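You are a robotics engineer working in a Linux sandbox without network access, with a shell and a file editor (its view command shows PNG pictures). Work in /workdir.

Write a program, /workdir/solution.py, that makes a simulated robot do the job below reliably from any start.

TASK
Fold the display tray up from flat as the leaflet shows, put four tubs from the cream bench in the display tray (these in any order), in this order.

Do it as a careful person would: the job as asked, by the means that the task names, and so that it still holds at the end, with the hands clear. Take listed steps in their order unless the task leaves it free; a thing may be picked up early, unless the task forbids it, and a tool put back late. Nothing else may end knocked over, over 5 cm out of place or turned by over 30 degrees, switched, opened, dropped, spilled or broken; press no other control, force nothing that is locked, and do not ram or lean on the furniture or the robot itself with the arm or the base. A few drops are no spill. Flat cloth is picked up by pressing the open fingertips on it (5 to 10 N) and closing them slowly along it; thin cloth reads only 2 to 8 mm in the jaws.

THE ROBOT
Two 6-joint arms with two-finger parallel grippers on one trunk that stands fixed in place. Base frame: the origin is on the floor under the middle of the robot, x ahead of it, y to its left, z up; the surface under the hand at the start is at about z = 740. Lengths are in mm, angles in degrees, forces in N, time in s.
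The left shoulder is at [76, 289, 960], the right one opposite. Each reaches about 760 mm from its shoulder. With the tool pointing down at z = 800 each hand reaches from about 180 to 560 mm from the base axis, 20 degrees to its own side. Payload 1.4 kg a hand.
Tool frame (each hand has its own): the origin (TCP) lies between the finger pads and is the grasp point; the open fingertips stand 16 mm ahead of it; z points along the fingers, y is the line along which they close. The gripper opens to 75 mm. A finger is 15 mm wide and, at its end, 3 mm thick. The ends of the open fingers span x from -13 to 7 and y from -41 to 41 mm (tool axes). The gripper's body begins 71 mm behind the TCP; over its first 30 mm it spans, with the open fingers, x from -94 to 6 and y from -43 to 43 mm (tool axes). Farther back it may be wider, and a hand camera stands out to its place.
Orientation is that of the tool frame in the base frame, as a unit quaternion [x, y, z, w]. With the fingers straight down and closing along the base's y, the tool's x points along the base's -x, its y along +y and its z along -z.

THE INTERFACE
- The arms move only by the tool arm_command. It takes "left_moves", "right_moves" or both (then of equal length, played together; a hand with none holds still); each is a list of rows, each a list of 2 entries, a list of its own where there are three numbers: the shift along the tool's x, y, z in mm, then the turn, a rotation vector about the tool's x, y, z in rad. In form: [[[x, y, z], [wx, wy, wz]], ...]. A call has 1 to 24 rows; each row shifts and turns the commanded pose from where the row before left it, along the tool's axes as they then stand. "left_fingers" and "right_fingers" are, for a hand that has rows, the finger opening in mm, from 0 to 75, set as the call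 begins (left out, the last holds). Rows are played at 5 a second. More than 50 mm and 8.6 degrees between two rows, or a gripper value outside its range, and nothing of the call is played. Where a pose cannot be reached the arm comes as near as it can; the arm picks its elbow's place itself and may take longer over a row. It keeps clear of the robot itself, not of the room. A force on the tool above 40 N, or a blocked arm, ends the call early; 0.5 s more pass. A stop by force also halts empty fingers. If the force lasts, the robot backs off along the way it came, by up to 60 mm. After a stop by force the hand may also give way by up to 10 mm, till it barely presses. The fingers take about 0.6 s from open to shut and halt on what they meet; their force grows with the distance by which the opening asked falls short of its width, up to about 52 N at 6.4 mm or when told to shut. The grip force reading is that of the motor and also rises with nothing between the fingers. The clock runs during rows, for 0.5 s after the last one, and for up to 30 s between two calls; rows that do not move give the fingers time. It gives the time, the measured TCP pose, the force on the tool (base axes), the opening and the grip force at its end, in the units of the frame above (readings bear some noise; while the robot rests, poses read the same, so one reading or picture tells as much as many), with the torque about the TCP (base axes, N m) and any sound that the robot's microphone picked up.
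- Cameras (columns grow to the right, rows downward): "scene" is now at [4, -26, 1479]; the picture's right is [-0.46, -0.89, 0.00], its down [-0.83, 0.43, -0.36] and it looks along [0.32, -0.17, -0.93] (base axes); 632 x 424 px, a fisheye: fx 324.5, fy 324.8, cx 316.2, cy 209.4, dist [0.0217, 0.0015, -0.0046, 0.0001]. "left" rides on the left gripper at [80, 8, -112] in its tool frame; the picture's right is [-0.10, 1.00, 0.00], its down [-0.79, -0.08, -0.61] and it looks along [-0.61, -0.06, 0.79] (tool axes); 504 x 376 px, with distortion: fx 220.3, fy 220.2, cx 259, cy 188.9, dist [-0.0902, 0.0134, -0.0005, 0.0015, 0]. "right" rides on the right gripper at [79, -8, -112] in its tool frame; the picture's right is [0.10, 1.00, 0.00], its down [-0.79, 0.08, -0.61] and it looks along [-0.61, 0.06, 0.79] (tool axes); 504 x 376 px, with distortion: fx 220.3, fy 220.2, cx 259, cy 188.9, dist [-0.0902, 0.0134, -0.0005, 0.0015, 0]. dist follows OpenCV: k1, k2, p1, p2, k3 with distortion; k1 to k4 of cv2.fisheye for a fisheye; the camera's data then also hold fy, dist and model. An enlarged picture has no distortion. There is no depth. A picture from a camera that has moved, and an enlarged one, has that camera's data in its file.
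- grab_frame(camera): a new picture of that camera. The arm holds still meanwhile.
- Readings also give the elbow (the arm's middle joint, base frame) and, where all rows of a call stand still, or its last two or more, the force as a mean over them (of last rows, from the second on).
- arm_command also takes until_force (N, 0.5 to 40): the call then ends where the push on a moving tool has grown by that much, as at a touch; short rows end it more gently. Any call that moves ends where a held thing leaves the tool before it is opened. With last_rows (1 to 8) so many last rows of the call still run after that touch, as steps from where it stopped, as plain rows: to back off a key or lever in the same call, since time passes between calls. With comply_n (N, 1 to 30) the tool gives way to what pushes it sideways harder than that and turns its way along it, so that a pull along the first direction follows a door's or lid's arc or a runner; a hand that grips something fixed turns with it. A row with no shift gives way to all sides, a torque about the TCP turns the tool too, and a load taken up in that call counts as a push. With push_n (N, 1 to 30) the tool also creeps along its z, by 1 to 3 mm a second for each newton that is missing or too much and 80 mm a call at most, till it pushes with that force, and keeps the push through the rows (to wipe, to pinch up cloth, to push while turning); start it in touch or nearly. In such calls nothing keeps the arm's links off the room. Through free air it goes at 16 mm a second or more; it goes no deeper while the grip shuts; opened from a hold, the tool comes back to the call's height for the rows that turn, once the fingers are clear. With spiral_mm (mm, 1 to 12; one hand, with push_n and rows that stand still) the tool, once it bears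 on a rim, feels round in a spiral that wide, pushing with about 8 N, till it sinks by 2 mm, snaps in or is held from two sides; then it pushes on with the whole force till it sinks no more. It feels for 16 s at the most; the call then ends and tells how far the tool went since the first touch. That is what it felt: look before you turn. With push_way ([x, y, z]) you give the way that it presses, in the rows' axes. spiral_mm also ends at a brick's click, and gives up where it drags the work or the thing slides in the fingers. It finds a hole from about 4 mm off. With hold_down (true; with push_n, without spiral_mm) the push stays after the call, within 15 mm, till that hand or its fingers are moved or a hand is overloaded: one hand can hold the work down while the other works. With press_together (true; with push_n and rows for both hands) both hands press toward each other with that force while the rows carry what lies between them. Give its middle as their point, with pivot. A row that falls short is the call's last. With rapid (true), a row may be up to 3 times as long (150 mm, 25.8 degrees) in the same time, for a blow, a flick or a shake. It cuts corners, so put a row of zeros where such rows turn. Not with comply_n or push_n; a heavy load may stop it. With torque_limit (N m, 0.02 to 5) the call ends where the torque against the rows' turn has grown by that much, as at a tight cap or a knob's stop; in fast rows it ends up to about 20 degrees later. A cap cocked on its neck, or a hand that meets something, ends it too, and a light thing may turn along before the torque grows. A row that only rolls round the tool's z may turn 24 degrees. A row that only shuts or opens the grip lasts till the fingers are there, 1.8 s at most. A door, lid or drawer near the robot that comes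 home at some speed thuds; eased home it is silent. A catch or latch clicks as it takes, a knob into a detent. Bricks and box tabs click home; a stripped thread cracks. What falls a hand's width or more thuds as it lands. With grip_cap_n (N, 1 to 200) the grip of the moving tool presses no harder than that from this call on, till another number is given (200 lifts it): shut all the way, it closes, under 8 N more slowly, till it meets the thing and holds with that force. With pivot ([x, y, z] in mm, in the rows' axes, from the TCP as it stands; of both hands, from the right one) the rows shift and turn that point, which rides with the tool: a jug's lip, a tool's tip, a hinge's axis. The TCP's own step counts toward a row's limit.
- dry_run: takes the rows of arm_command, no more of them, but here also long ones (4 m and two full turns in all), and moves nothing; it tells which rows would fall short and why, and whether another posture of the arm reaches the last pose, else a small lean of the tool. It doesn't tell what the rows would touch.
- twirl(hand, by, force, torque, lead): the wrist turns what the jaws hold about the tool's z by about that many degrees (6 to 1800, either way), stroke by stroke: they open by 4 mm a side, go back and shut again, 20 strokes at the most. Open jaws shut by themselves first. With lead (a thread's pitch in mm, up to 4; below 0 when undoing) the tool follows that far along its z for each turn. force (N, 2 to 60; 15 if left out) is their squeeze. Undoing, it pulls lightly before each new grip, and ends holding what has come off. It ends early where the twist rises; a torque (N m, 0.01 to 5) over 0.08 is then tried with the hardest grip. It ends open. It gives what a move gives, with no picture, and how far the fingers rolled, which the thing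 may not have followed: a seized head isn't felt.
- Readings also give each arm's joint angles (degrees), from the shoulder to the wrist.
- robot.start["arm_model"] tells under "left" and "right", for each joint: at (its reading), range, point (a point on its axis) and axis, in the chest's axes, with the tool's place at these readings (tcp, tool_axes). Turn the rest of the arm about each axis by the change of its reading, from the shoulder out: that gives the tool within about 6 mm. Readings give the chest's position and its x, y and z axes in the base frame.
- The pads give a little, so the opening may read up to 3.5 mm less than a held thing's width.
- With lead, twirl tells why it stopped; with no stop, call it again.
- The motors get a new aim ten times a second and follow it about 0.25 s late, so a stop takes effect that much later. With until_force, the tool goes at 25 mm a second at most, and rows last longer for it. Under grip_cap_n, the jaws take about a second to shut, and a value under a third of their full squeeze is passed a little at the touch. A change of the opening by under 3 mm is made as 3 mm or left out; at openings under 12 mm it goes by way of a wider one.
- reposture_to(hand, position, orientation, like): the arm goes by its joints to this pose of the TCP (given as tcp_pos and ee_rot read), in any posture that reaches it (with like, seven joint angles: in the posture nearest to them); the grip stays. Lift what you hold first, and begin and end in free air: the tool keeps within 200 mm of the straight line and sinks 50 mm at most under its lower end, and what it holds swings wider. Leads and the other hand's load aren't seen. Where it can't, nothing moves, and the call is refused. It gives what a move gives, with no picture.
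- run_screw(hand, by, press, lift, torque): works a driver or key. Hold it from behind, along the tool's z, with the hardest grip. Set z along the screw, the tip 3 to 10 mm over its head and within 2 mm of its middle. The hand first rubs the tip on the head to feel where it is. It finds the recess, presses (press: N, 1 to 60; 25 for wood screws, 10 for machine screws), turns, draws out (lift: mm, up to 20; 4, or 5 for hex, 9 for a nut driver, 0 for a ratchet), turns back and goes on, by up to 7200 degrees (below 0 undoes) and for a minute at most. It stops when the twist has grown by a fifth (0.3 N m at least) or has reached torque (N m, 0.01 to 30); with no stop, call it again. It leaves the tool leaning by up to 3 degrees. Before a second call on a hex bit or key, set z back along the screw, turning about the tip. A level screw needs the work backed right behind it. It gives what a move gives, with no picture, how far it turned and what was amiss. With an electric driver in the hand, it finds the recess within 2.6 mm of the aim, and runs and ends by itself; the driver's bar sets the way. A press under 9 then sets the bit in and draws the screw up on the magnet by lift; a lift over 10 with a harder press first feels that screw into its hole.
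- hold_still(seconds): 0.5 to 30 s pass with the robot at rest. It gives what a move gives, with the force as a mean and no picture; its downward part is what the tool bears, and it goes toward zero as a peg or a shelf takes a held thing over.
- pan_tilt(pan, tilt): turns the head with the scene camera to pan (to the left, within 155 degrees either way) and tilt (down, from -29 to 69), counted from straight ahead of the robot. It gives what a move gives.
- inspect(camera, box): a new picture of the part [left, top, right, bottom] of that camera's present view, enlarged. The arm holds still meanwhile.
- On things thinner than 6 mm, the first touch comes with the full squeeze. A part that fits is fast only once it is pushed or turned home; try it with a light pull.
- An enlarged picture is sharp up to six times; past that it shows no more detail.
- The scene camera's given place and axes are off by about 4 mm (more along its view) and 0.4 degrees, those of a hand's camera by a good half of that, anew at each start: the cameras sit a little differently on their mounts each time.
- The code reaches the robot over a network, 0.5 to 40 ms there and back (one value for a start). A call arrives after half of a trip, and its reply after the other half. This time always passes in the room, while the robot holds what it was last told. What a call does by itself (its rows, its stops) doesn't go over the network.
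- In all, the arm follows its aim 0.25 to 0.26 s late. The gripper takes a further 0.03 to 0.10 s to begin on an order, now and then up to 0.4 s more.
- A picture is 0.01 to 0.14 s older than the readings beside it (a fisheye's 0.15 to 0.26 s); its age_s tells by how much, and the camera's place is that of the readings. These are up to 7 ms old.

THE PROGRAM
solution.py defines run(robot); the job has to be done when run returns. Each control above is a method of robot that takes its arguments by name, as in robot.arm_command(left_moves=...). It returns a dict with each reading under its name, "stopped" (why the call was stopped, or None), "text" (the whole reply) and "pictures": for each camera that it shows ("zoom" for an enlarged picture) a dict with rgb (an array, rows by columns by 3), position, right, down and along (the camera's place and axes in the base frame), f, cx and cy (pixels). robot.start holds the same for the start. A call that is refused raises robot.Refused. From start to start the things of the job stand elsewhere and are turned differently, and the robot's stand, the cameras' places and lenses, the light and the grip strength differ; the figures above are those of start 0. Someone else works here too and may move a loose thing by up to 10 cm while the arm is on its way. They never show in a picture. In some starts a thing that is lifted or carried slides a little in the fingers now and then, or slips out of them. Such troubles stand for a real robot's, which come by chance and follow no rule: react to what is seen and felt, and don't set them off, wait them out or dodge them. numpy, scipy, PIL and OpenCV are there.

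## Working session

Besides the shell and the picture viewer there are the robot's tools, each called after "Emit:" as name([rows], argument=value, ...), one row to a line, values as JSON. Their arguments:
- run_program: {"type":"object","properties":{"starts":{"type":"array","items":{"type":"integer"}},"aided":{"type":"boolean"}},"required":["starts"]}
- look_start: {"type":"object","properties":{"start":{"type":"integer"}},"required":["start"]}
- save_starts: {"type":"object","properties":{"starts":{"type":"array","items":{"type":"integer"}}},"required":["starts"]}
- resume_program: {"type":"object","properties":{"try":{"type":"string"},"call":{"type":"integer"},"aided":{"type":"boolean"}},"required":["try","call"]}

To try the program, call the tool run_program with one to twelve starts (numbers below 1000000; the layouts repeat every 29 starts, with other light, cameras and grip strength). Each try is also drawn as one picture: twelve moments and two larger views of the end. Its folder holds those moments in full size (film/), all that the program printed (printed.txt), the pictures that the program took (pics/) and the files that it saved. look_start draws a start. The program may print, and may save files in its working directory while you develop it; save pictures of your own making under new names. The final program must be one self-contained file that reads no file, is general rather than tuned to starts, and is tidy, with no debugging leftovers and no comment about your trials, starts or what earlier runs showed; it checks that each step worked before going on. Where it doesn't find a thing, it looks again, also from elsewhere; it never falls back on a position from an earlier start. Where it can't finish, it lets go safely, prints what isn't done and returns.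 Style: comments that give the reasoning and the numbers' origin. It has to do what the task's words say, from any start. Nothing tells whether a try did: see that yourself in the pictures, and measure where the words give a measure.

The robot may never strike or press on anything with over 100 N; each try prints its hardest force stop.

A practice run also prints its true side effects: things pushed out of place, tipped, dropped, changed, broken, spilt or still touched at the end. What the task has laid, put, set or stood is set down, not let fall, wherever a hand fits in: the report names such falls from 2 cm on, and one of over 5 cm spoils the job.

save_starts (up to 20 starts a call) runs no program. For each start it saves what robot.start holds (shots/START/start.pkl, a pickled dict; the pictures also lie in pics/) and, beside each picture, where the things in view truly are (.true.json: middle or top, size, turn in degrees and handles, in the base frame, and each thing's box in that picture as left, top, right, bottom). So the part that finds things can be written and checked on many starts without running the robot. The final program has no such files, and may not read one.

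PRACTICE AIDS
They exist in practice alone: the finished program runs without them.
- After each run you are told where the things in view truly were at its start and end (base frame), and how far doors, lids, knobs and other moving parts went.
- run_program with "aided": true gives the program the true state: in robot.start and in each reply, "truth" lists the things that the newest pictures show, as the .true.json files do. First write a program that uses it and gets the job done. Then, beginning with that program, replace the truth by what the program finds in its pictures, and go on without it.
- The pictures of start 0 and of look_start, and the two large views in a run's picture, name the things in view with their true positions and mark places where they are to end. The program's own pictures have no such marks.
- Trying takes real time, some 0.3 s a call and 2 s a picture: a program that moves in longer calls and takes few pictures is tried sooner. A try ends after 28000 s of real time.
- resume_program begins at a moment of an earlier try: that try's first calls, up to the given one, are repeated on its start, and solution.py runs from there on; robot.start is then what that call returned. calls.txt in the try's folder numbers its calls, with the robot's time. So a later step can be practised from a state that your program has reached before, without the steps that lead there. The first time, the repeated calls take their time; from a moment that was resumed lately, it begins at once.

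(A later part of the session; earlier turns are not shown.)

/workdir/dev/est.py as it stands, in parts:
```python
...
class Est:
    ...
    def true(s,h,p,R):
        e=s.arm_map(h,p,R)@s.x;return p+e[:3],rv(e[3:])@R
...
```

```bash
cd /workdir; cat dev/tubs.py dev/lib0.py dev/cam.py; for i in 10 11 12 13 14 15 16 17; do echo "#### e$i"; cat dev/e$i.py; done; cat mk.py last.sh
```

```text
TUB_R,TUB_H,BENCH=24.5,80.,740.
def orange(rgb):
    f=cv2.GaussianBlur(rgb.astype('f4'),(0,0),.6)
    return np.clip(((f[...,0]-f[...,1])/(f.sum(-1)+30)-.09)/.1,0,1)
def tub_score(pic,mask,C,margin):
    "how well an upright tub at each of the places C explains the orange in the picture"
    d=C-pic['position'][:2];az=np.arctan2(d[:,1],d[:,0])[:,None]
    def ring(r,z,angles):
        a=az+np.radians(angles);P=np.stack([C[:,:1]+r*np.cos(a),C[:,1:]+r*np.sin(a),0*a+BENCH+z],-1);uv=project(pic,P)
        m=map_coordinates(mask,[uv[...,1],uv[...,0]],order=1,cval=.3)
        return np.where(in_view(pic,P.reshape(-1,3)).reshape(m.shape),m,.3).mean(1)
    far=np.arange(-90,91,15);near=np.arange(120,241,15)
    lid=ring(TUB_R-margin,TUB_H,far)-ring(TUB_R+margin,TUB_H,far)
    foot=ring(TUB_R-margin,14,near)-ring(TUB_R+margin,0,near)
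    return .55*lid+.25*foot+.2*np.minimum(ring(TUB_R/2,TUB_H,np.arange(0,360,45)),ring(TUB_R-margin,TUB_H,near))
def grid(c,half,step):
    a=np.arange(-half,half+1e-6,step);return np.stack(np.meshgrid(a,a),-1).reshape(-1,2)+c
def find_tubs(pic,centre,half):
    mask=orange(pic['rgb']);C=grid(centre,half,4);uv=project(pic,np.c_[C,0*C[:,0]+BENCH+TUB_H])
    C=C[map_coordinates(mask,[uv[:,1],uv[:,0]],order=1)>.2];out=[]
    if not len(C):return out
    sc=tub_score(pic,mask,C,4.5)
    while sc.max()>.55:
        c=C[sc.argmax()];G=grid(c,5,.5);f=tub_score(pic,mask,G,2.5);w=np.maximum(f-f.max()+.03,0)
        out.append((w@G/w.sum(),sc.max()));sc[np.linalg.norm(C-c,axis=1)<42]=0
    return out
def scene_now(b):
    b.scene=b.r.grab_frame(camera='scene')['pictures']['scene'];return moved(b.scene,b.E.cam_map(b.scene)@b.E.x)
def hand_now(b,h):
    pic=b.r.grab_frame(camera=h)['pictures'][h];b.E.reset(Est.SLIP,[1e-3]*6,0);return moved(pic,b.E.cam_map(pic,h,b.meas(h))@b.E.x)
def heading(v): return np.degrees(np.arctan2(v[1],v[0]))
def tub_plan(b,h,c,c1,others):
    "the most upright grip that reaches the tub at c and its new place c1, with the fingers clear of the neighbours"
    k=b.K[h];plans=[]
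    def ways(c,lean,high):
        out=[];d=c-k.b
        for daz in range(-60,61,10):
            R=Rz(heading(d)+daz)@Ry(-lean)@DOWN
            if min(k.slack(*b.E.aim(h,np.r_[c+unit(d)*e,BENCH+z],R)) for e,z in((10,66),(10,high),(-10,66)))<2:continue
            gap=min([np.linalg.norm(c+g*42*R[:2,1]+x*R[:2,0]-o)-TUB_R for o in others for g in(1,-1) for x in(6,-25)]+[25])
            out.append((.1*abs(daz)+3*(25-gap),R))
        return min(out,key=lambda t:t[0],default=None)
    for lean in range(0,51,5):
        A,B=ways(c,lean,165),ways(c1,lean,165)
        if A and B:
            plans.append((lean+A[0]+B[0],A[1],B[1]))
            if A[0]+B[0]<5:break
    return min(plans,key=lambda t:t[0],default=None)
def move_tub(b,h,c,c1,others,floor=0):
    _,R,R1=tub_plan(b,h,c,c1,others);b.swing(**{h:(np.r_[c,BENCH+135],R),h+'_fingers':75});b.stay(h)
    found=find_tubs(hand_now(b,h),c,130);log('tub',c,found)
    c=min((f[0] for f in found),key=lambda f:np.linalg.norm(f-c))
    b.go(**{h:[(np.r_[c,BENCH+110],R),(np.r_[c,BENCH+66],R)]},step=15)
    b.stay(h,3,**{h+'_fingers':0},grip_cap_n=20);q,Q=b.E.true(h,*b.meas(h));off=q-np.r_[c,BENCH];off-=R[:,1]*(off@R[:,1])
    log('pick',h,off,b.width(h),b.last[h+'_grip_force'])
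    P=np.r_[c1,BENCH+floor]+R1@R.T@off
    b.go(**{h:[(np.r_[c,BENCH+110],R),(np.r_[c,BENCH+165],R)]},step=25);b.swing(**{h:(np.r_[P[:2],BENCH+165],R1)})
    b.go(**{h:(P+[0,0,12],R1)},step=25);b.go(**{h:(P,R1,[0,0,-4],(0,0,0))},step=6)
    log('put',h,b.E.true(h,*b.meas(h))[0]-P,b.width(h),b.force(h))
    b.stay(h,2,**{h+'_fingers':66},grip_cap_n=200);b.go(**{h:(np.r_[P[:2],BENCH+135],R1)},step=20)
def drag(b,c1,turn,press=12,mu=.55):
    "presses on two opposite flaps and slides the blank to c1, turning it by turn degrees"
    c0=b.c[:2].copy();Q=b.Q.copy()
    pts=[np.array([x*sx,y*sy,0.]) for x,y in((168,0),(168,30),(166,60),(140,102),(110,106),(65,110),(30,110),(0,110)) for sx in(1,-1) for sy in(1,-1)]
    arm=Q@min(pts,key=lambda p:abs(heading(Rz(turn/2)@Q@p)-90));log('arm',Q.T@arm)
    def spot(h,u): return np.r_[c0+(c1-c0)*u,BENCH]+Rz(turn*u)@arm*SIDE[h]
    def at(h,u,z,F=None):
        far=max(np.linalg.norm(spot(h,v)[:2]-b.K[h].b) for v in(0,1));R=Rx(-5*SIDE[h])@Ry(-max(0,(far-420)/5))@DOWN
        return (spot(h,u)+[0,0,z]-R@[0,0,16],R)+(() if F is None else (F,))
    b.swing(**{h:at(h,0,70) for h in HANDS},left_fingers=0,right_fingers=0)
    b.go(**{h:at(h,0,12) for h in HANDS});b.go(**{h:at(h,0,4,[0,0,-press]) for h in HANDS},step=6)
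    for h in HANDS:b.show(h,'press')
    z0={h:b.where(h)[2] for h in HANDS}
    n=int(max(abs(turn)/4,np.linalg.norm(c1-c0)/10,3))
    b.go(**{h:[at(h,u,z0[h],press*(mu*unit(spot(h,u+.01)-spot(h,u))-[0,0,1])) for u in np.linspace(0,1,n+1)] for h in HANDS},step=38)
    P={h:b.T(*b.where(h)) for h in HANDS}
    for h in HANDS:log('dragged',h,P[h]-spot(h,1),b.force(h))
    def off(h,z):
        p,R=at(h,1,z0[h]+z);return p+(P[h]-spot(h,1))*[1,1,0],R
    b.go(**{h:[off(h,0),off(h,10)] for h in HANDS},step=12);b.go(**{h:at(h,1,90) for h in HANDS})
    log('guess',(P['left']+P['right'])[:2]/2,heading(P['left']-P['right'])-heading(arm),'of',turn,'from',np.degrees(b.E.x[56]))
    b.swing(**b.park);b.find_flat()
import cv2, numpy as np, pickle, time
from scipy.spatial.transform import Rotation as Rot
np.set_printoptions(precision=1,suppress=True,linewidth=160)
def rv(v): return Rot.from_rotvec(np.asarray(v,float)).as_matrix()
def Rz(d): return rv([0,0,np.radians(d)])
def Ry(d): return rv([0,np.radians(d),0])
def Rx(d): return rv([np.radians(d),0,0])
DOWN=np.diag([-1.,1,-1])
def logR(R): return Rot.from_matrix(R).as_rotvec()
def project(pic,P):
    """Base-frame points to pixels, for the pinhole, radial and fisheye cameras."""
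    d=np.asarray(P,float)-pic['position']
    z=np.maximum(d@pic['along'],1e-3);x=d@pic['right']/z;y=d@pic['down']/z
    m=pic.get('model');r2=x*x+y*y
    if m=='fisheye':
        k=pic['dist'];r=np.sqrt(r2)+1e-12;t=np.arctan(r);t2=t*t
        s=t*(1+t2*(k[0]+t2*(k[1]+t2*(k[2]+t2*k[3]))))/r;x,y=x*s,y*s
    elif m=='radial':
        k1,k2,p1,p2,k3=pic['dist'];s=1+r2*(k1+r2*(k2+r2*k3))
        x,y=x*s+2*p1*x*y+p2*(r2+2*x*x),y*s+p1*(r2+2*y*y)+2*p2*x*y
    return np.stack([x*pic['f']+pic['cx'],y*pic.get('fy',pic['f'])+pic['cy']],-1)
def topview(pic,z,x0,x1,y0,y1,s):
    X,Y=np.meshgrid(np.arange(x1,x0,-s),np.arange(y1,y0,-s),indexing='ij')
    uv=project(pic,np.stack([X,Y,0*X+z],-1)).astype('f4')
    return cv2.remap(pic['rgb'],uv[...,0],uv[...,1],cv2.INTER_LINEAR)
def unit(v): v=np.asarray(v,float);return v/np.linalg.norm(v)
#### e10
def run(robot):
    b=restore(robot,BLOB,NCALL)
    S=Side(b,'right');hold(S);b.E.reset(slice(54,57),[3,3,.02]);b.look(S.h)
    wall(S);b.save('wall1')
    ear(S,-1);ear(S,1)
#### e11
def run(robot):
    b=restore(robot,BLOB,NCALL)
    for c1,turn in(([465,0.],-35),([465,0.],-35),([465,0.],-35),([465,0.],-35),([465,0.],-35),([450,0.],None)):
        drag(b,np.array(c1),turn or (-np.degrees(b.E.x[56])+90)%180-90)
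    b.save('poseA')
#### e12
REC=[]
def run(robot):
    b=Bot(Count(robot));old=b.rows
    def rows(paths,**kw):
        c0=dict(b.cmd);r=old(paths,**kw)
        for h,L in paths.items():REC.append((h,np.array([b.K[h].solve(*t) for t in [c0[h]]+L]),b.K[h].solve(*b.meas(h)),b.force(h),r,b.last[h+'_joint angles']))
        pickle.dump((REC,b.model),open('rec.pkl','wb'));return r
    b.rows=rows;b.calibrate()
    rng=np.random.default_rng(0)
    for i in range(14):
        T={}
        for h in HANDS:
            while 1:
                P=np.array([rng.uniform(300,540),SIDE[h]*rng.uniform(100,250),rng.uniform(860,900)]);R=Rx(-SIDE[h]*rng.uniform(0,25))@Ry(-rng.uniform(0,20))@Rz(rng.uniform(-20,20))@DOWN
                if b.K[h].slack(P,R)>8:break
            T[h]=(P,R)
        b.swing(**T)
        for j in range(2):
            d={h:unit(rng.normal(size=3))*[20,15,12] for h in HANDS};b.go(**{h:(T[h][0]+d[h],T[h][1]) for h in HANDS},step=7)
#### e13
def hinge(b,**kw):
    for n,(a,sd) in kw.items():b.E.reset([57+HINGES.index(n)],np.radians([sd]),np.radians([a]))
def run(robot):
    b=restore(robot,BLOB,NCALL)
    S=Side(b,'left');hold(S);ear(S,-1);nudge(S);unhold(S)
    b.swing(left=b.park['left']);b.save('sides')
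    swivel(b,[430,0],90);b.swing(**b.park);b.snap('B',b.c,('scene',),235)
    hinge(b,N=(73,4),F=(73,4),NL=(80,5),NR=(80,5),FL=(80,5),FR=(80,5))
    log(b.E.update(b.zoom('scene',b.c,235),rads=(12,6,3,3)));b.frame();log(b.c,np.degrees(b.E.x[56:69]));b.save('poseB')
#### e14
def run(robot):
    b=restore(robot,BLOB,NCALL)
    S=Side(b,'right');end(S);b.save('end1')
#### e15
def run(robot):
    b=restore(robot,BLOB,NCALL)
    S=Side(b,'right');h=S.o
    b.swing(**{h:S.pose([-15,-44,90],S.R(-35)),h+'_fingers':0});b.swing(right=S.pose([60,0,130],S.R(25)))
    for L in(35,40,45,50):
        R=S.R(-L);b.go(**{h:[S.pose([-15,-44,45],R)]});b.go(**{h:[S.pose([-15,-44,4],R,0,[0,0,-2]),S.pose([-15,-44,4],R,0,[0,0,-10])]},step=8);S.show(h,'L%d'%L);b.snap('L%d'%L,S.P(-60,0,40),('scene','right'),100)
        b.go(**{h:[S.pose([-15,-44,45],R)]},step=12)
#### e16
def run(robot):
    b=restore(robot,BLOB,NCALL)
    S=Side(b,'right');h=S.h;R=S.R(30);H=np.array([81.5,0,1.6]);V=S.P(60,0,15)
    b.go(**{h:[S.pose([125,0,85],R),S.pose([115,0,40],R)],h+'_fingers':0})
    def at(a,f,r=38): return S.pose(H+r*cs(a)+4*cs(a-90),R,0,f*cs(a+90))
    b.go(**{h:[at(a,5) for a in np.linspace(70,140,8)]},step=8)
    for a,f in((148,12),(155,20),(162,28)):
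        b.go(**{h:at(a,f)},step=4);S.show(h,'over');b.snap('f%d'%f,V,('scene',),130)
    b.go(**{h:[at(a,0) for a in np.linspace(150,80,8)]+[S.pose([115,0,80],R)]},step=12);b.snap('rest',V,('scene',),130)
#### e17
def run(robot):
    b=restore(robot,BLOB,NCALL)
    S=Side(b,'right');h=S.h;R=S.R(0);V=S.P(85,0,40)
    b.stay(h,**{h+'_fingers':0});b.go(**{h:S.pose([83,0,60],R)},step=15)
    for f in(2,6,12,20,28):
        b.go(**{h:S.pose([83,0,52],R,0,[0,0,-f])},step=4);S.show(h,'f%d'%f);log(b.last['text'][-200:].split('\n')[-1],[k for k in b.last if 'oun' in k]);b.snap('f%d'%f,V,(h,),60)
    b.go(**{h:S.pose([83,0,90],R)},step=10);b.snap('rest',V,(h,'scene'),100);b.save('seated')
# python3 mk.py EXP [RUN STATE] : builds solution.py, with a saved state for resume_program
import sys,base64,zlib,re,os
s=''.join(open(f'dev/{f}.py').read() for f in('lib0','cam','kin','est','core','steps','tubs') if os.path.exists(f'dev/{f}.py'))
if len(sys.argv)>2:
    n=int(re.search(r'SAVE %s call (\d+)'%sys.argv[3],open(f'runs/{sys.argv[2]}/log.txt').read())[1]);print('resume at call',n)
    s+='BLOB=%r\nNCALL=%d\n'%(base64.b64encode(zlib.compress(open(f'runs/{sys.argv[2]}/{sys.argv[3]}.state','rb').read())),n)
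open('solution.py','w').write(s+open(f'dev/{sys.argv[1]}.py').read())
d=$(ls -d runs/* | tail -1); echo $d; cut -c1-${1:-190} $d/log.txt; cp $d/mont.png m.png 2>/dev/null
```

```bash
cd /workdir; ls runs; for r in 039 040 043 044; do d=$(ls -d runs/${r}_*); echo "== $d"; cut -c1-200 $d/log.txt | head -70; done
```

```text
003_start5
004_start5
005_start5
006_start24
007_start24
008_start24
009_start24
010_start24
010_start27
011_start24
012_start24
013_start24
014_start24
015_start24
016_start24
017_start24
018_start24
018_start8
019_start3
020_start3
021_start3
022_start3
023_start3
024_start3
025_start3
026_start10
026_start3
027_start3
028_start3
029_start3
030_start3
031_start3
032_start3
033_start3
034_start3
035_start3
036_start3
037_start3
038_start3
039_start3
040_start3
041_start3
042_start3
043_start3
044_start3
== runs/039_start3
down r tip [132.6  -2.7   1.5] lean [ 5.2 -0.4] err [-0.4 -2.3  4.5] F [ 2.2 -2.7 13.2] w 59.8 0.1 
push r tip [121.6  -3.8   2.5] lean [ 5.8 -0.5] err [32.  -5.8 -2.1] F [12.6 -4.3  9.5] w 60.7 4.6 
up r tip [100.3  -4.7  43.4] lean [ 3.1 -0.7] err [37.9 -6.2 -2. ] F [14.8 -3.3  9.7] w 60.9 5.0 
SNAP up ([444.0, -2.0, 741.0], 179.0, 0) {'back wall': 56.7, 'right back ear': 1.2, 'right front ear': 1.2}
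over 152.3 r tip [51.4 -2.1 17.3] lean [30.2 -0.4] err [-2.1  2.5 17.4] F [10.8  2.4 25.5] w 0.0 0.8 
over 163.7 r tip [48.8 -2.5 11.1] lean [30.3 -0.2] err [-9.4  3.3 20.1] F [10.7  3.  26.1] w 0.0 0.1 
SNAP over ([444.0, -1.0, 741.0], 179.0, 0) {'back wall': 160.9, 'left back ear': -77.5, 'right back ear': -77.5, 'right front ear': 1.2}
SNAP rest ([444.0, -1.0, 741.0], 179.0, 0) {'back wall': 83.7, 'left back ear': -36.9, 'right back ear': -36.9, 'right front ear': 1.2}
SAVE wall1 call 106
ear r tip [59.  56.5 12.3] lean [ 7.  19.5] err [ 0.   0.1 -0.7] F [-4.2  4.9 -1.3] w 0.0 0.0 
SNAP ear ([444.0, -1.0, 741.0], 179.0, 0) {'left back ear': 172.0, 'back wall': 82.3, 'right front ear': 1.2}
ear r tip [ 59.1 -71.5  13.1] lean [7.5 0.4] err [ 1.  -1.2 -1.1] F [ 2.6 -4.8  1.4] w 0.0 0.1 
SNAP ear ([444.0, -1.0, 741.0], 179.0, 0) {'right back ear': 165.2, 'back wall': 78.4, 'left back ear': 88.0, 'right front ear': 1.1}
SNAP nudge ([444.0, -1.0, 741.0], 179.0, 0) {'back wall': 91.6, 'left back ear': 88.0, 'right back ear': 85.4, 'right front ear': 1.1}
SNAP rest ([444.0, -1.0, 741.0], 179.0, 0) {'back wall': 84.6, 'right back ear': 85.4, 'left back ear': 88.0, 'right front ear': 1.1}
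SAVE ears1 call 120
== runs/040_start3
hold r tip [-14.1  -6.8  -0.9] lean [-25.1  -1.2] err [22.6  0.1 24.9] F [-2.6  0.9 27.8] w 0.0 0.0 
down l tip [136.9  -3.1   2.6] lean [ 4.2 -0.3] err [ 3.7 -3.2  5.5] F [ 2.9 -4.1  5.9] w 59.6 0.1 
push l tip [124.   -4.7   3.6] lean [ 5.5 -0.4] err [33.9 -6.9 -1.1] F [13.4 -0.7  2.8] w 60.7 5.4 
up l tip [63.5 -1.8 45.3] lean [12.1 -0. ] err [ 1.7 -3.   4.1] F [ 4.3 -6.9  0.7] w 59.6 0.0 
SNAP up ([445.0, -1.0, 741.0], 179.0, 0) {'back wall': 84.6, 'front wall': 13.6, 'left back ear': 88.0, 'right back ear': 85.4, 'right front ear': 1.1}
over 149.5 l tip [42.9 -5.  25.3] lean [31.9 -0.4] err [-9.6 -2.2 25.4] F [ 6.4  1.  22.5] w 0.0 0.7 
over 160.8 l tip [39.6 -4.2 17.1] lean [32. -0.] err [-17.3  -0.9  26.2] F [ 1.7  3.5 18.3] w 0.0 0.0 
SNAP over ([445.0, -1.0, 741.0], 179.0, 0) {'front wall': 161.0, 'back wall': 84.6, 'left back ear': 88.0, 'right back ear': 85.4, 'right front ear': -77.6, 'left front ear': -77.6}
SNAP rest ([445.0, -1.0, 741.0], 179.0, 0) {'back wall': 84.6, 'front wall': 83.6, 'left back ear': 88.0, 'right back ear': 85.4, 'right front ear': -36.7, 'left front ear': -36.7}
ear l tip [55.6 56.6 17.2] lean [ 6.9 19.4] err [ 1.2 -1.8  4.4] F [-2.9  5.7 -1.5] w 0.0 0.0 
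SNAP ear ([445.0, -1.0, 741.0], 179.0, 0) {'left front ear': 161.9, 'front wall': 82.8, 'back wall': 84.6, 'left back ear': 88.0, 'right back ear': 85.4}
ear l tip [ 51.3 -74.2  20.7] lean [8.2 0.7] err [-1.9 -2.1  6.5] F [ 1.  -3.8  4.4] w 0.0 0.0 
SNAP ear ([445.0, -1.0, 741.0], 179.0, 0) {'right front ear': 151.0, 'back wall': 84.5, 'front wall': 91.6, 'left back ear': 88.0, 'right back ear': 85.3, 'left front ear': 82.8}
SNAP nudge ([445.0, -1.0, 741.0], 179.0, 0) {'front wall': 91.6, 'back wall': 84.5, 'left back ear': 87.9, 'right back ear': 85.3, 'left front ear': 82.8, 'right front ear': 76.8}
SNAP rest ([445.0, -1.0, 741.0], 179.0, 0) {'back wall': 84.5, 'left back ear': 87.9, 'right back ear': 85.3, 'front wall': 84.4, 'left front ear': 82.8, 'right front ear': 76.7}
SAVE sides call 157
swivel 5 30
grip r tip [ 86.3 -47.4  24.2] lean [ 4.9 30.2] err [-0.1  0.5 -0.7] F [-1.1  0.7 -0.4] w 2.4 21.5 
SNAP turned ([435.0, -3.0, 742.0], -91.0, 0) {'right back ear': 85.3, 'back wall': 84.5, 'right front ear': 76.7, 'left back ear': 87.9, 'front wall': 84.3, 'left front ear': 82.7}
guess [432.8   0.7 740. ] 88.09754977146204
SNAP B ([434.0, -4.0, 741.0], -91.0, 0) {'right front ear': 76.7, 'left front ear': 82.7}
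(211, 224)
[435.8  -4.5 740. ] [89.  85.3 87.6 86.6 84.7 84.  84.   0.   0.   0.   0.   0.   0. ]
SAVE poseB call 167
hold l tip [-13.6  -7.3   2.2] lean [-24.4  -0.6] err [22.2 -3.7 28.1] F [-1.  -0.6 26.3] w 0.0 0.0 
SAVE held call 170
down r tip [192.8  -2.8   1. ] lean [ 5.  -0.3] err [ 0.6 -2.7  3.4] F [ 1.2 -1.3  9.4] w 60.1 0.0 
push r tip [184.2  -3.    1.5] lean [ 5.7 -0.7] err [25.4 -4.3 -0.1] F [ 9.3 -2.6  8.1] w 60.9 4.1 
up r tip [141.1  -2.8  81.8] lean [ 4.9 -0.5] err [15.8 -3.7 -1.9] F [ 6.9 -4.5  3.6] w 60.5 1.7 
SNAP up ([434.0, -4.0, 741.0], -91.0, 0) {'right inner wall': 11.8, 'right wall top': 13.0, 'right outer wall': 44.1, 'front wall': 81.3, 'left front ear': 82.7, 'left back ear': 87.9, 'right front ea
90 r tip [90.9 -3.1 87. ] lean [25.8 -0.5] err [ 4.7 -3.  -0.7] F [ 3.1 -5.4  0.5] w 0.0 39.8 
SNAP 90 ([434.0, -4.0, 741.0], -91.0, 0) {'right inner wall': 6.1, 'right wall top': 7.1, 'right outer wall': 84.2, 'front wall': 77.6, 'right front ear': 88.2, 'left front ear': 82.7, 'left back ear'
SAVE upright call 183
roll r tip [55.8 -3.4 79. ] lean [15.4 -0.8] err [-1.  -3.4  3. ] F [ 2.9 -4.3  3.8] w 44.2 0.1 
SNAP 135 ([434.0, -4.0, 741.0], -91.0, 0) {'right inner wall': 13.3, 'right wall top': 38.2, 'right outer wall': 91.9, 'right front ear': 97.3, 'right back ear': 106.8, 'front wall': 77.5, 'left front
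roll r tip [51.1 -2.3 54.4] lean [ 2.6 -0.6] err [-5.1 -2.1  2.2] F [ 2.1 -5.2  3.7] w 44.2 1.0 
SNAP 175 ([434.0, -4.0, 741.0], -91.0, 0) {'right inner wall': 12.7, 'right wall top': 81.3, 'right outer wall': 87.2, 'right front ear': 92.5, 'right back ear': 90.6, 'front wall': 83.8, 'left front 
down r tip [56.  -3.  30.5] lean [-0.1 -0.4] err [-3.3 -2.5  2.6] F [0.  0.  6.2] w 44.2 0.1 
SNAP z35 ([434.0, -4.0, 741.0], -91.0, 0) {'right wall top': 98.0, 'right inner wall': 34.9, 'right outer wall': 88.0, 'right front ear': 89.5, 'right back ear': 89.5, 'front wall': 86.0, 'left front 
down r tip [55.  -0.5  9.7] lean [0.  0.3] err [-4.4  0.   0.7] F [-0.5 -0.4  2.9] w 44.2 0.6 
SNAP z16 ([434.0, -4.0, 741.0], -91.0, 0) {'right inner wall': 46.4, 'right outer wall': 88.3, 'right wall top': 97.7, 'right back ear': 89.5, 'right front ear': 89.5, 'front wall': 86.0, 'left front 
!! stopped in row 2 (left hand): the force on the tool passed its limit at 40 N (the readings are from after the stop); the commanded pose is now the measured one []
== runs/043_start3
down r tip [54.9 -2.2 32.9] lean [ 0.7 -0.2] err [-5.  -1.9  2.9] F [-1.6 -0.4  5.5] w 44.2 0.3 
down r tip [66.4 -1.5 21.6] lean [-0.2 -0.4] err [-6.4 -0.2 -0. ] F [-3.2  1.2  4.7] w 35.2 1.7 
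SNAP w34 ([434.0, -4.0, 741.0], -91.0, 0) bw=86 fw=86 lbe=88 lfe=83 rbe=90 rfe=90 riw=53 row=88 rwt=98
down r tip [70.6 -1.7 15. ] lean [ 0.2 -0.1] err [-11.1  -0.2   0.5] F [-1.7 -5.1  6.8] w 26.6 1.7 
SNAP w26 ([434.0, -5.0, 741.0], -90.0, 0) bw=86 fw=86 lbe=88 lfe=83 rbe=90 rfe=90 riw=61 row=89 rwt=98
SAVE freeright call 188
pinch r tip [83.2 -1.7 18.2] lean [ 1.3 -0.3] err [-0.9 -1.6  1.3] F [ 0.6  1.2 -1. ] w 12.5 22.2 
 r tip [-83.2   1.7  18.2] err [0.9 1.6 1.3] F [-0.6 -1.2 -1. ] w 12.5  
SNAP pinch ([434.0, -5.0, 741.0], -90.0, 0) bw=86 fw=86 lbe=88 lfe=83 rbe=90 rfe=90 riw=104 row=90 rwt=70
ease r tip [84.6 -2.1 17.8] lean [ 0.9 -0.3] err [ 0.3 -2.   0.9] F [ 0.4 -1.4 -1.5] w 10.1 10.8 
 r tip [-84.6   2.1  17.8] err [-0.3  2.   0.9] F [-0.4  1.4 -1.5] w 10.1  
f10 r tip [85.2 -3.1 13.4] lean [ 0.1 -0.7] err [-0.9 -2.3  6.4] F [ 0.6 -0.4 14.3] w 10.1 10.3 
 r tip [-85.2   3.1  13.4] err [0.9 2.3 6.4] F [-0.6  0.4 14.3] w 10.1  
SNAP f10 ([434.0, -5.0, 741.0], -90.0, 0) bw=86 fw=86 lbe=88 lfe=83 rbe=90 rfe=90 riw=109 row=90 rwt=70
f22 r tip [86.  -4.   4.1] lean [-0.2 -0.4] err [-3.8 -2.6  6.9] F [-0.7  1.  16.6] w 9.5 7.4 
 r tip [-86.    4.    4.1] err [3.8 2.6 6.9] F [ 0.7 -1.  16.6] w 9.5  
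SNAP f22 ([434.0, -5.0, 741.0], -90.0, 0) bw=86 fw=86 lbe=88 lfe=83 rbe=90 rfe=90 riw=105 row=90 rwt=76
SNAP rest ([434.0, -5.0, 741.0], -90.0, 0) bw=86 fw=86 lbe=88 lfe=82 rbe=90 rfe=90 riw=102 row=90 rwt=77
SAVE end1 call 200
== runs/044_start3
f2 r tip [83.9 -2.8 53.9] lean [ 0.1 -0.4] err [ 0.4 -2.7  3.6] F [ 2.5 -3.8  9.4] w 0.0 39.3 
heard: click, click []
SNAP f2 ([434.0, -5.0, 741.0], -90.0, 0) bw=88 fw=88 lbe=88 lfe=82 rbe=90 rfe=90 riw=98 row=90 rwt=81
f6 r tip [84.3 -2.8 53.1] lean [-0.1 -0.3] err [-0.2 -2.7  6.2] F [ 1.6 -0.5 16.3] w 0.0 39.1 
head pan, tilt: [0.0, 60.0] []
SNAP f6 ([434.0, -5.0, 741.0], -90.0, 0) bw=88 fw=88 lbe=88 lfe=82 rbe=90 rfe=90 riw=96 row=90 rwt=83
f12 r tip [84.5 -2.6 51.5] lean [-0.2 -0.4] err [-1.7 -2.4  9.6] F [-0.6  1.5 21.2] w 0.0 38.8 
head pan, tilt: [0.0, 60.0] []
SNAP f12 ([434.0, -5.0, 741.0], -90.0, 0) bw=88 fw=88 lbe=88 lfe=82 rbe=90 rfe=90 riw=90 row=89 rwt=89
f20 r tip [85.6 -4.4 48.7] lean [-0.4 -0.7] err [-2.8 -4.  13.5] F [ 0.  -0.4 26.4] w 0.0 39.3 
head pan, tilt: [0.0, 60.0] []
SNAP f20 ([434.0, -5.0, 741.0], -90.0, 0) bw=88 fw=88 lbe=88 lfe=82 rbe=90 rfe=90 riw=84 row=90 rwt=95
f28 r tip [86.4 -6.3 44.4] lean [-0.6 -1.2] err [-4.3 -5.6 15.8] F [-2.3  4.4 32.6] w 0.0 39.1 
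head pan, tilt: [0.0, 60.0] []
SNAP f28 ([434.0, -5.0, 741.0], -90.0, 0) bw=88 fw=88 lbe=88 lfe=82 rbe=90 rfe=90 riw=84 row=90 rwt=95
SNAP rest ([434.0, -5.0, 741.0], -90.0, 0) bw=88 fw=88 lbe=88 lfe=82 rbe=90 rfe=90 riw=84 row=89 rwt=95
SAVE seated call 215
```

View /workdir/start0/pics/000_scene.png

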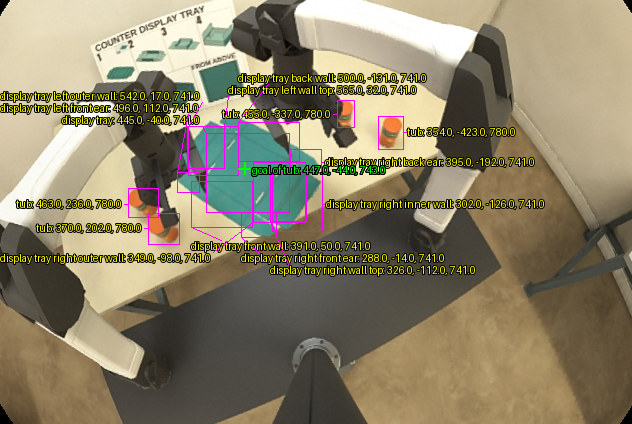

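```bash
cd /workdir; ls runs/044_start3 runs/026_start3; tail -30 runs/044_start3/printed.txt | cut -c1-400; for r in 026_start3 026_start10 027_start3 028_start3 029_start3; do echo == $r; cut -c1-200 runs/$r/log.txt | head -60; done
```

```text
runs/026_start3:
calls.txt
film
film.png
log.txt
pics
printed.txt
rec.pkl
solution.py

runs/044_start3:
calls.txt
film
film.png
log.txt
mont.png
pics
printed.txt
seated.state
solution.py
== 026_start3
flat 82380 (183, 239) [431.7 -34.6 740. ] -13.213499085759906
tips left [ 1.2  2.7 -2.5  3.3] [-0.  -0.1  0.   0. ] [ 0.2 -1.   2.1]
look left (148, 191) [435.8 -37.4] -13.4 
look left (138, 191) [437.1 -38.9] -13.5 
look left (156, 204) [438.3 -39.9] -13.6 
look left (114, 133) [438.5 -38.8] -13.6 
tips right [ 1.7 -6.9 -6.8 -7.6] [-0.   0.2  0.2  0.2] [0.6 1.2 4.6]
look right (118, 188) [437.5 -39. ] -13.7 
look right (159, 201) [437.5 -38.6] -13.8 
look right (151, 206) [435.9 -41. ] -13.9 
look right (115, 134) [436.  -41.3] -13.8 
== 026_start10
flat 84132 (209, 211) [475.9 -76.2 740. ] -91.21362593605083
tips left [-1.9  1.2 -5.6  2.4] [ 0.  -0.1  0.   0.1] [ 0.9 -0.7  2.1]
look left (162, 202) [474.6 -72.7] -91.0 
look left (143, 184) [473.8 -72. ] -91.0 
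look left (151, 182) [474.1 -71.2] -91.0 
look left (132, 152) [474.6 -70.9] -91.1 
tips right [4.2 5.6 3.4 6.4] [ 0.  -0.1 -0.   0.1] [-0.9 -1.5  0.4]
look right (169, 201) [478.3 -68.4] -90.7 
look right (145, 184) [479.5 -66.5] -90.6 
look right (155, 182) [481.2 -65.2] -90.4 
look right (131, 153) [481.  -65.3] -90.5 
== 027_start3
arm [-115.  108.    0.]
press l tip [-118.6  112.8    2.9] err [-3.8 -1.3  6.1] F [-0.8  0.6  9.1] w 0.0  
press r tip [ 111.  -110.5    3.7] err [ 4.7  4.9 11. ] F [-1.2 -0.1 22.7] w 0.0  
dragged left [12.5  9.9  2.5] [-7.1 -0.3  2.9]
dragged right [0.2 6.5 2.7] [ 6.6 -4.4 16.2]
guess [456.4   8.2] -37.18589439434996 of -35 from -13.810534676051597
flat 83100 (182, 236) [393.3 -11.8 740. ] -23.68630916001949
arm [-115.  108.    0.]
press l tip [-124.5  111.2    2.7] err [-5.8 -1.7  4.1] F [-0.3 -0.9  3. ] w 0.0  
press r tip [ 112.3 -110.7    3. ] err [-2.9  2.3  8. ] F [-0.7 -1.7 18.4] w 0.0  
dragged left [10.7  3.7  3.8] [-7.3  0.7  3.9]
dragged right [-6.   5.2  3.8] [ 6.6 -3.6 14.2]
guess [452.4   4.5] -38.00007540117029 of -35 from -23.68630916001949
flat 81804 (156, 237) [360.5  -5.4 740. ] -24.893787451212997
arm [ -0. 112.   0.]
press l tip [ -5.4 114.7   3.8] err [-3.9 -2.9  8.7] F [ 4.2  0.1 13.2] w 0.0  
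press r tip [  -2.5 -119.4    2.7] err [-0.8  1.8  3.9] F [-0.  -2.5 19.9] w 0.0  
dragged left [13.9 -0.2  4.9] [-2.8  4.1  6.5]
dragged right [-24.5 -11.3   4.3] [-10.1  -4.2  17. ]
guess [444.7  -5.7] 29.925820270757995 of 40 from -24.893787451212997
flat 82500 (177, 238) [441.8   0.1 740. ] -180.61086470874773
arm [  -0. -112.    0.]
press l tip [   4.5 -115.1    4.1] err [3.4 2.5 9.6] F [-2.4  0.8 14.1] w 0.0  
press r tip [  3.1 113.2   3.1] err [-0.1 -4.5  8.1] F [ 1.3  0.5 20.1] w 0.0  
dragged left [10.   4.3  5.1] [-8.4  1.2  6.7]
dragged right [-3.4 -2.5  4.4] [-8.  -0.3 14.1]
guess [453.3   0.9] -2.717693568947084 of 0.6108647087477266 from -180.61086470874773
flat 82552 (185, 240) [449.1  -0.5 740. ] -1.1709346622704613
SAVE poseA call 115
== 028_start3
arm [-65. 110.   0.]
press l tip [-74.7 113.2   3.6] err [-1.6 -2.5  8.2] F [-4.5  1.8 14.7] w 0.0  
press r tip [  63.6 -112.3    3.2] err [1.2 3.2 9. ] F [ 2.6  1.3 20.3] w 0.0  
dragged left [-9.3 10.9  5.3] [-9.6  1.4 12.8]
dragged right [2.1 1.4 3.8] [ 6.1 -7.2 19.5]
guess [461.4   6.2] -31.9568131566584 of -35 from -13.810534676051597
flat 82984 (185, 230) [453.6  -1.  740. ] -38.94067918569394
arm [-140.  102.    0.]
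press l tip [-151.6   98.2    2.8] err [-1.9 -3.6  6.4] F [-1.7 -1.2 11.3] w 0.0  
press r tip [ 137.6 -104.8    3.6] err [-0.   5.5 10.2] F [ 2.   1.2 21.2] w 0.0  
dragged left [-2.8  2.3  5.9] [-8.8  2.8 14.1]
dragged right [-2.3  1.8  2.8] [ 6.2 -3.5 15.5]
guess [462.5   2. ] -34.89543752184737 of -35 from -38.94067918569394
flat 82592 (200, 217) [458.1  -0.7 740. ] -68.67768416110468
arm [-168.   -0.    0.]
press l tip [-175.6   -6.1    2.9] err [-0.4 -3.7  6.1] F [-0.2 -1.5  9.1] w 0.0  
press r tip [167.5  -5.7   4.2] err [-1.9  5.9 12.1] F [ 0.9 -0.4 22.3] w 0.0  
dragged left [-9.2  5.   5.2] [-9.4  1.1 11.4]
dragged right [4.2 2.2 2.4] [ 7.1 -2.6 13.5]
guess [462.5   3.6] -32.68091763621955 of -35 from -68.67768416110468
flat 82396 (209, 212) [450.9  -0.5 740. ] -91.54111466185903
arm [-166.  -60.    0.]
press l tip [-170.6  -69.4    2.7] err [ 1.  -3.2  5.7] F [ 0.9  2.  11.3] w 0.0  
press r tip [165.2  57.7   3.7] err [-6.   5.7 10.7] F [-0.6  1.5 21.4] w 0.0  
dragged left [-4.5  4.   5.7] [-8.6  2.9 11. ]
dragged right [1.8 3.4 2.3] [ 6.9 -3.  14.2]
guess [463.7   3.7] -33.98476091782672 of -35 from -91.54111466185903
flat 82796 (181, 218) [442.8   3.  740. ] -115.73008240490624
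arm [-110. -106.    0.]
press l tip [-110.2 -116.8    2.8] err [ 2.7 -2.7  6.1] F [ 0.5 -2.  10.3] w 0.0  
press r tip [112.6 103.5   3.6] err [-5.4  1.5 10.3] F [ 0.6  0.9 21.5] w 0.0  
dragged left [-5.4  5.7  5.5] [-7.5  3.1 13.5]
dragged right [-0.4  1.1  2.3] [ 7.2 -3.4 15.6]
guess [462.1   3.4] -33.85813614638195 of -35 from -115.73008240490624
flat 82904 (193, 231) [456.1   0.9 740. ] -142.7283470243655
arm [ -30. -110.    0.]
press l tip [ -27.1 -118.3    3.2] err [ 3.3 -0.6  7.8] F [ 0.3 -1.1 14.7] w 0.0  
press r tip [ 32.6 109.7   4.1] err [-9.3  0.3 12. ] F [ 3.5 -0.7 23.4] w 0.0  
dragged left [-12.8   8.4   5.3] [-10.2   3.1  12.2]
dragged right [11.8  1.4  2.6] [ 6.9 -3.4 14.5]
guess [449.5   4.9] -30.888645446596513 of -37.27165297563451 from -142.7283470243655
flat 82084 (193, 238) [452.5  -0.8 740. ] -166.18649130240405
SAVE poseA call 133
== 029_start3
arm [  0. 110.   0.]
press l tip [ -8.3 111.8   4.6] err [-1.4 -3.6 11.8] F [ 0.4 -0.3 17.3] w 0.0  
press r tip [  -3.4 -113.2    2.3] err [-0.   3.3  5.9] F [ 1.3  1.1 20.9] w 0.0  
dragged left [-2.8  4.8  4.1] [ 4.9 -5.4  8.3]
dragged right [-20.5  -3.3   4.2] [-8.1 -6.6 18.4]
guess [438.4   0.8] 16.23683396223771 of 20.953695078867085 from -13.810534676051597
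flat 81832 (181, 240) [446.3  -4.1 740. ] -1.1674713392271667
SAVE poseA call 88
hold l tip [-13.6  -9.    2.1] lean [-24.4  -1. ] err [22.1 -5.2 28.7] F [ 0.3  0.2 24.2] w 0.0 22.7 
look right (69, 133) [446.8  -4.6] -1.1 
SAVE held call 92
down r tip [133.2  -3.5   1.6] lean [ 4.9 -0.7] err [ 0.2 -3.   4.5] F [-0.3  2.8 14.6] w 59.6 0.1 
push r tip [121.7  -4.6   2.9] lean [ 6.1 -0.5] err [32.2 -6.3 -1.8] F [12.7 -4.8  9. ] w 60.7 4.7 
up r tip [100.   -5.2  43.6] lean [ 3.5 -0.4] err [37.6 -6.7 -1.6] F [14.7 -3.1  7.6] w 60.9 5.0 
SNAP up ([444.0, -2.0, 741.0], 179.0, 0) {'back wall': 57.3, 'right back ear': 1.2, 'right front ear': 1.2}
SNAP second ([444.0, -2.0, 741.0], 179.0, 0) {'back wall': 25.5, 'right back ear': 1.2, 'right front ear': 1.2}
SAVE secondright call 100
130 r tip [60.6 -0.9 31.6] lean [30.4  0.2] err [ 3.9 -0.2  0.9] F [ 4.3 -4.6  5.5] w 0.0 0.1 
SNAP 130 ([444.0, -2.0, 741.0], 179.0, 0) {'back wall': 125.2, 'right back ear': 0.7, 'right front ear': 1.2}
over r tip [52.2 -2.2 21.6] lean [30.5 -0.9] err [ 0.7 -0.7 13.1] F [ 9.4 -0.8 20.8] w 0.0 0.6 
SNAP over ([444.0, -2.0, 741.0], 179.0, 0) {'back wall': 143.8, 'left back ear': -17.5, 'right back ear': -17.5, 'right front ear': 1.2}
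SNAP rest ([444.0, -1.0, 741.0], 179.0, 0) {'back wall': 74.1, 'left back ear': -8.7, 'right back ear': -8.7, 'right front ear': 1.2}
SAVE wall1 call 106
```

```bash
cd /workdir; cat summ.py; python3 summ.py 2>/dev/null | cut -c1-200; python3 - <<'E'
import json
print(json.dumps(json.load(open('shots/3/pics/000_scene.true.json')))[:2500])
E
```

```text
import json,pickle,numpy as np
for s in range(29):
    th={}
    for c in ['scene','left','right']:
        d=json.load(open(f'shots/{s}/pics/000_{c}.true.json'))
        for t in d['things']:
            key=t['name'] if t['name']!='tub' else 'tub'+str(t['centre'])
            th[key]=t
    st=pickle.load(open(f'shots/{s}/start.pkl','rb'))
    tr=th['display tray']
    print(s,tr['centre'],tr['size'],tr['yaw'],th.get('display tray inside',{}).get('size'),[ (t['centre'][:2]) for k,t in th.items() if k.startswith('tub')],[t['size'] for k,t in th.items() if k.startswith('tub')][0], st['head pan, tilt'], [k for k in th if not k.startswith('tub') and not k.startswith('display')], st['chest position'])
0 [445.0, -40.0, 741.0] [176.0, 163.0, 3.0] -149.0 [132.0, 136.0] [[370.0, 202.0], [463.0, 236.0], [455.0, -337.0], [354.0, -423.0]] [49.0, 49.0, 80.0] [-27.4, 68.8] [] [0.1, 0.0, 960.0]
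1 [510.0, -41.0, 741.0] [176.0, 163.0, 3.0] 78.0 [132.0, 136.0] [[366.0, -252.0], [367.0, 217.0], [390.0, -377.0], [543.0, 278.0]] [49.0, 49.0, 80.0] [-29.8, 46.3] [] [-0.1, -0.0, 960.1]
2 [519.0, 25.0, 741.0] [176.0, 163.0, 3.0] 46.0 [132.0, 136.0] [[547.0, -310.0], [434.0, 243.0], [401.0, -247.0], [461.0, 346.0]] [49.0, 49.0, 80.0] [8.2, 54.4] [] [-0.1, 0.1, 960.1]
3 [435.0, -38.0, 741.0] [176.0, 163.0, 3.0] 167.0 [132.0, 136.0] [[502.0, 242.0], [570.0, -294.0], [582.0, 367.0], [374.0, -246.0]] [49.0, 49.0, 80.0] [19.7, 62.5] [] [0.0, 0.2, 960.2]
4 [524.0, -1.0, 741.0] [176.0, 163.0, 3.0] 63.0 [132.0, 136.0] [[351.0, -205.0], [575.0, -259.0], [582.0, 268.0], [389.0, 256.0]] [49.0, 49.0, 80.0] [17.7, 68.8] [] [0.1, -0.0, 960.0]
5 [507.0, -121.0, 741.0] [176.0, 163.0, 3.0] 35.0 [132.0, 136.0] [[538.0, 133.0], [652.0, 157.0], [528.0, -379.0], [403.0, -378.0]] [49.0, 49.0, 80.0] [2.0, 60.6] [] [-0.0, -0.0, 960.0]
6 [471.0, 30.0, 741.0] [176.0, 163.0, 3.0] 46.0 [132.0, 136.0] [[341.0, 298.0], [386.0, 432.0], [509.0, -194.0], [378.0, -226.0]] [49.0, 49.0, 80.0] [5.4, 56.8] [] [0.1, 0.1, 960.0]
7 [474.0, -37.0, 741.0] [176.0, 163.0, 3.0] -108.0 [132.0, 136.0] [[435.0, 224.0], [410.0, -429.0], [539.0, 232.0], [403.0, -329.0]] [49.0, 49.0, 80.0] [-22.1, 53.9] [] [0.0, 0.2, 960.1]
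8 [368.0, -29.0, 741.0] [176.0, 163.0, 3.0] -99.0 [132.0, 136.0] [[289.0, -279.0], [495.0, -346.0], [410.0, 278.0], [298.0, 280.0]] [49.0, 49.0, 80.0] [9.0, 68.8] [] [0.0, 0.2, 960.0]
9 [449.0, -39.0, 741.0] [176.0, 163.0, 3.0] -108.0 [132.0, 136.0] [[424.0, 205.0], [560.0, 220.0], [570.0, -284.0], [447.0, -298.0]] [49.0, 49.0, 80.0] [23.5, 64.1] [] [-0.1, 0.1, 960.0]
10 [474.0, -71.0, 741.0] [176.0, 163.0, 3.0] -91.0 [132.0, 136.0] [[500.0, -453.0], [509.0, 251.0], [405.0, 200.0], [389.0, -304.0]] [49.0, 49.0, 80.0] [-13.1, 52.9] [] [0.1, 0.0, 960.1]
11 [484.0, 18.0, 741.0] [176.0, 163.0, 3.0] 117.0 [132.0, 136.0] [[261.0, -139.0], [302.0, 222.0], [351.0, -181.0], [445.0, 367.0]] [49.0, 49.0, 80.0] [15.9, 68.8] [] [0.1, 0.0, 960.0]
12 [518.0, 43.0, 741.0] [176.0, 163.0, 3.0] 71.0 [132.0, 136.0] [[495.0, -245.0], [591.0, -223.0], [418.0, 356.0], [535.0, 342.0]] [49.0, 49.0, 80.0] [27.6, 35.9] [] [0.1, 0.1, 960.1]
13 [453.0, 43.0, 741.0] [176.0, 163.0, 3.0] 87.0 [132.0, 136.0] [[577.0, 321.0], [313.0, -179.0], [364.0, -347.0], [377.0, 340.0]] [49.0, 49.0, 80.0] [26.4, 67.5] [] [-0.0, -0.0, 960.1]
14 [444.0, 29.0, 741.0] [176.0, 163.0, 3.0] 95.0 [132.0, 136.0] [[372.0, 295.0], [352.0, -309.0], [566.0, 321.0], [571.0, -208.0]] [49.0, 49.0, 80.0] [-11.2, 47.4] [] [0.2, 0.0, 960.1]
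15 [403.0, -2.0, 741.0] [176.0, 163.0, 3.0] 68.0 [132.0, 136.0] [[292.0, 317.0], [468.0, -287.0], [276.0, -301.0], [265.0, 232.0]] [49.0, 49.0, 80.0] [-8.2, 68.8] [] [-0.0, 0.0, 960.0]
16 [449.0, 111.0, 741.0] [176.0, 163.0, 3.0] -131.0 [132.0, 136.0] [[423.0, -136.0], [281.0, 324.0], [293.0, -137.0], [502.0, 355.0]] [49.0, 49.0, 80.0] [32.1, 46.2] [] [-0.1, -0.1, 960.1]
17 [516.0, 101.0, 741.0] [176.0, 163.0, 3.0] 123.0 [132.0, 136.0] [[523.0, -199.0], [625.0, -159.0], [301.0, 40.0], [362.0, 317.0]] [49.0, 49.0, 80.0] [-0.3, 60.8] [] [0.1, 0.2, 960.0]
18 [467.0, 12.0, 741.0] [176.0, 163.0, 3.0] -103.0 [132.0, 136.0] [[565.0, 298.0], [604.0, -266.0], [442.0, 319.0], [415.0, -240.0]] [49.0, 49.0, 80.0] [11.8, 67.5] [] [-0.0, 0.2, 960.0]
19 [493.0, 40.0, 741.0] [176.0, 163.0, 3.0] 27.0 [132.0, 136.0] [[480.0, 333.0], [497.0, -309.0], [502.0, -178.0], [449.0, 216.0]] [49.0, 49.0, 80.0] [-17.4, 54.6] [] [0.1, 0.1, 960.1]
20 [421.0, 42.0, 741.0] [176.0, 163.0, 3.0] -62.0 [132.0, 136.0] [[384.0, 345.0], [257.0, -255.0], [299.0, 269.0], [453.0, -345.0]] [49.0, 49.0, 80.0] [21.8, 68.8] [] [0.0, 0.0, 960.1]
21 [504.0, -61.0, 741.0] [176.0, 163.0, 3.0] -83.0 [132.0, 136.0] [[464.0, -385.0], [454.0, 218.0], [401.0, -294.0], [358.0, 219.0]] [49.0, 49.0, 80.0] [16.4, 41.1] [] [0.0, -0.0, 960.2]
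22 [503.0, 55.0, 741.0] [176.0, 163.0, 3.0] -106.0 [132.0, 136.0] [[391.0, 382.0], [328.0, 222.0], [353.0, -188.0], [531.0, -198.0]] [49.0, 49.0, 80.0] [35.0, 68.8] [] [-0.0, 0.0, 960.0]
23 [445.0, -43.0, 741.0] [176.0, 163.0, 3.0] 117.0 [132.0, 136.0] [[373.0, 314.0], [371.0, -327.0], [573.0, 258.0], [516.0, -294.0]] [49.0, 49.0, 80.0] [3.6, 68.8] [] [0.2, 0.1, 960.1]
24 [403.0, 10.0, 741.0] [176.0, 163.0, 3.0] -101.0 [132.0, 136.0] [[495.0, 258.0], [494.0, -277.0], [329.0, 260.0], [326.0, -283.0]] [49.0, 49.0, 80.0] [-17.4, 56.8] [] [-0.1, -0.1, 960.1]
25 [438.0, 89.0, 741.0] [176.0, 163.0, 3.0] 129.0 [132.0, 136.0] [[315.0, 339.0], [387.0, -214.0], [489.0, -302.0], [547.0, 288.0]] [49.0, 49.0, 80.0] [2.1, 39.7] [] [-0.1, 0.1, 960.1]
26 [445.0, -42.0, 741.0] [176.0, 163.0, 3.0] -52.0 [132.0, 136.0] [[501.0, -373.0], [360.0, 208.0], [402.0, -282.0], [366.0, 294.0]] [49.0, 49.0, 80.0] [23.2, 68.8] [] [0.1, 0.1, 960.1]
27 [419.0, 18.0, 741.0] [176.0, 163.0, 3.0] -115.0 [132.0, 136.0] [[465.0, 268.0], [282.0, 250.0], [456.0, -306.0], [305.0, -270.0]] [49.0, 49.0, 80.0] [5.3, 68.8] [] [-0.1, 0.0, 960.3]
28 [492.0, -66.0, 741.0] [176.0, 163.0, 3.0] -94.0 [132.0, 136.0] [[339.0, -258.0], [301.0, -342.0], [296.0, 257.0], [455.0, 282.0]] [49.0, 49.0, 80.0] [-29.0, 46.3] [] [0.0, 0.0, 960.0]
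{"time_s": 0.0, "things": [{"name": "display tray", "centre": [435.0, -38.0, 741.0], "size": [176.0, 163.0, 3.0], "yaw": 167.0, "tilt": 0, "foot_top_z": [740.0, 743.0], "box": [348, 176, 430, 258]}, {"name": "tub", "centre": [502.0, 242.0, 780.0], "size": [49.0, 49.0, 80.0], "yaw": -120.0, "tilt": 0, "foot_top_z": [740.0, 820.0], "box": [289, 141, 309, 172]}, {"name": "display tray inside", "top": [434.0, -42.0, 743.0], "size": [132.0, 136.0], "yaw": 167.0}, {"name": "tub", "centre": [570.0, -294.0, 780.0], "size": [49.0, 49.0, 80.0], "yaw": -97.0, "tilt": 0, "foot_top_z": [740.0, 820.0]}, {"name": "tub", "centre": [582.0, 367.0, 780.0], "size": [49.0, 49.0, 80.0], "yaw": -109.0, "tilt": 0, "foot_top_z": [740.0, 820.0], "box": [260, 110, 280, 140]}, {"name": "tub", "centre": [374.0, -246.0, 780.0], "size": [49.0, 49.0, 80.0], "yaw": -115.0, "tilt": 0, "foot_top_z": [740.0, 820.0], "box": [452, 239, 482, 269]}, {"name": "display tray back wall", "centre": [411.0, -141.0, 741.0], "moves": "turns", "axis": [-0.97, 0.23, 0.0], "pivot": [416.0, -118.0, 741.0], "now": 0.0, "shut_open": [90.0, 0.0], "box": [403, 207, 446, 266]}, {"name": "display tray right back ear", "centre": [293.0, -112.0, 741.0], "handles": [[262.0, -100.0, 741.0]], "moves": "turns", "axis": [0.23, 0.97, 0.0], "pivot": [328.0, -122.0, 741.0], "now": -0.0, "shut_open": [90.0, 0.0], "box": [392, 257, 421, 289]}, {"name": "display tray right outer wall", "centre": [325.0, -12.0, 741.0], "moves": "turns", "axis": [0.23, 0.97, 0.0], "pivot": [349.0, -18.0, 741.0], "now": 0.0, "shut_open": [90.0, 0.0], "box": [336, 225, 404, 275]}, {"name": "display tray right wall top", "centre": [299.0, -6.0, 741.0], "moves": "turns", "axis": [0.23, 0.97, 0.0], "pivot": [302.0, -7.0, 741.0], "now": 0.0, "shut_open": [90.0, 0.0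], "box": [338, 241, 394, 275]}, {"name": "display tray left back ear", "centre": [529.0, -168.0, 741.0], "handles": [[562.0, -171.0, 741.0]], "moves": "turns", "axis": [-0.23, -0.97, 0.0], "pivot": [493.0, -161.0, 741.0], "now": 0.0, "shut_open": [90.0, 0.0], "box": [432, 187, 446, 214]}, {"name": "display tray right inner wall", "centre": [273.0, 0.0, 741.0], "handles": [[257.0, 4.0, 741.0]], "moves": "turns", "axis": [0.23, 0.97, 0.0], "pivot": [296.0, -5.0, 741.0], "now": 0.0, "shut_open": [90.0, 0.0], "box": [329, 242, 393, 292]}, {"name": "display tray left outer wall", "centre": [544.0, -64.0, 741.0], "moves": "turns", "axis": [-0.23, -0.97, 0.0], "pivot": [521.0, -59.0, 741.0], "now
```

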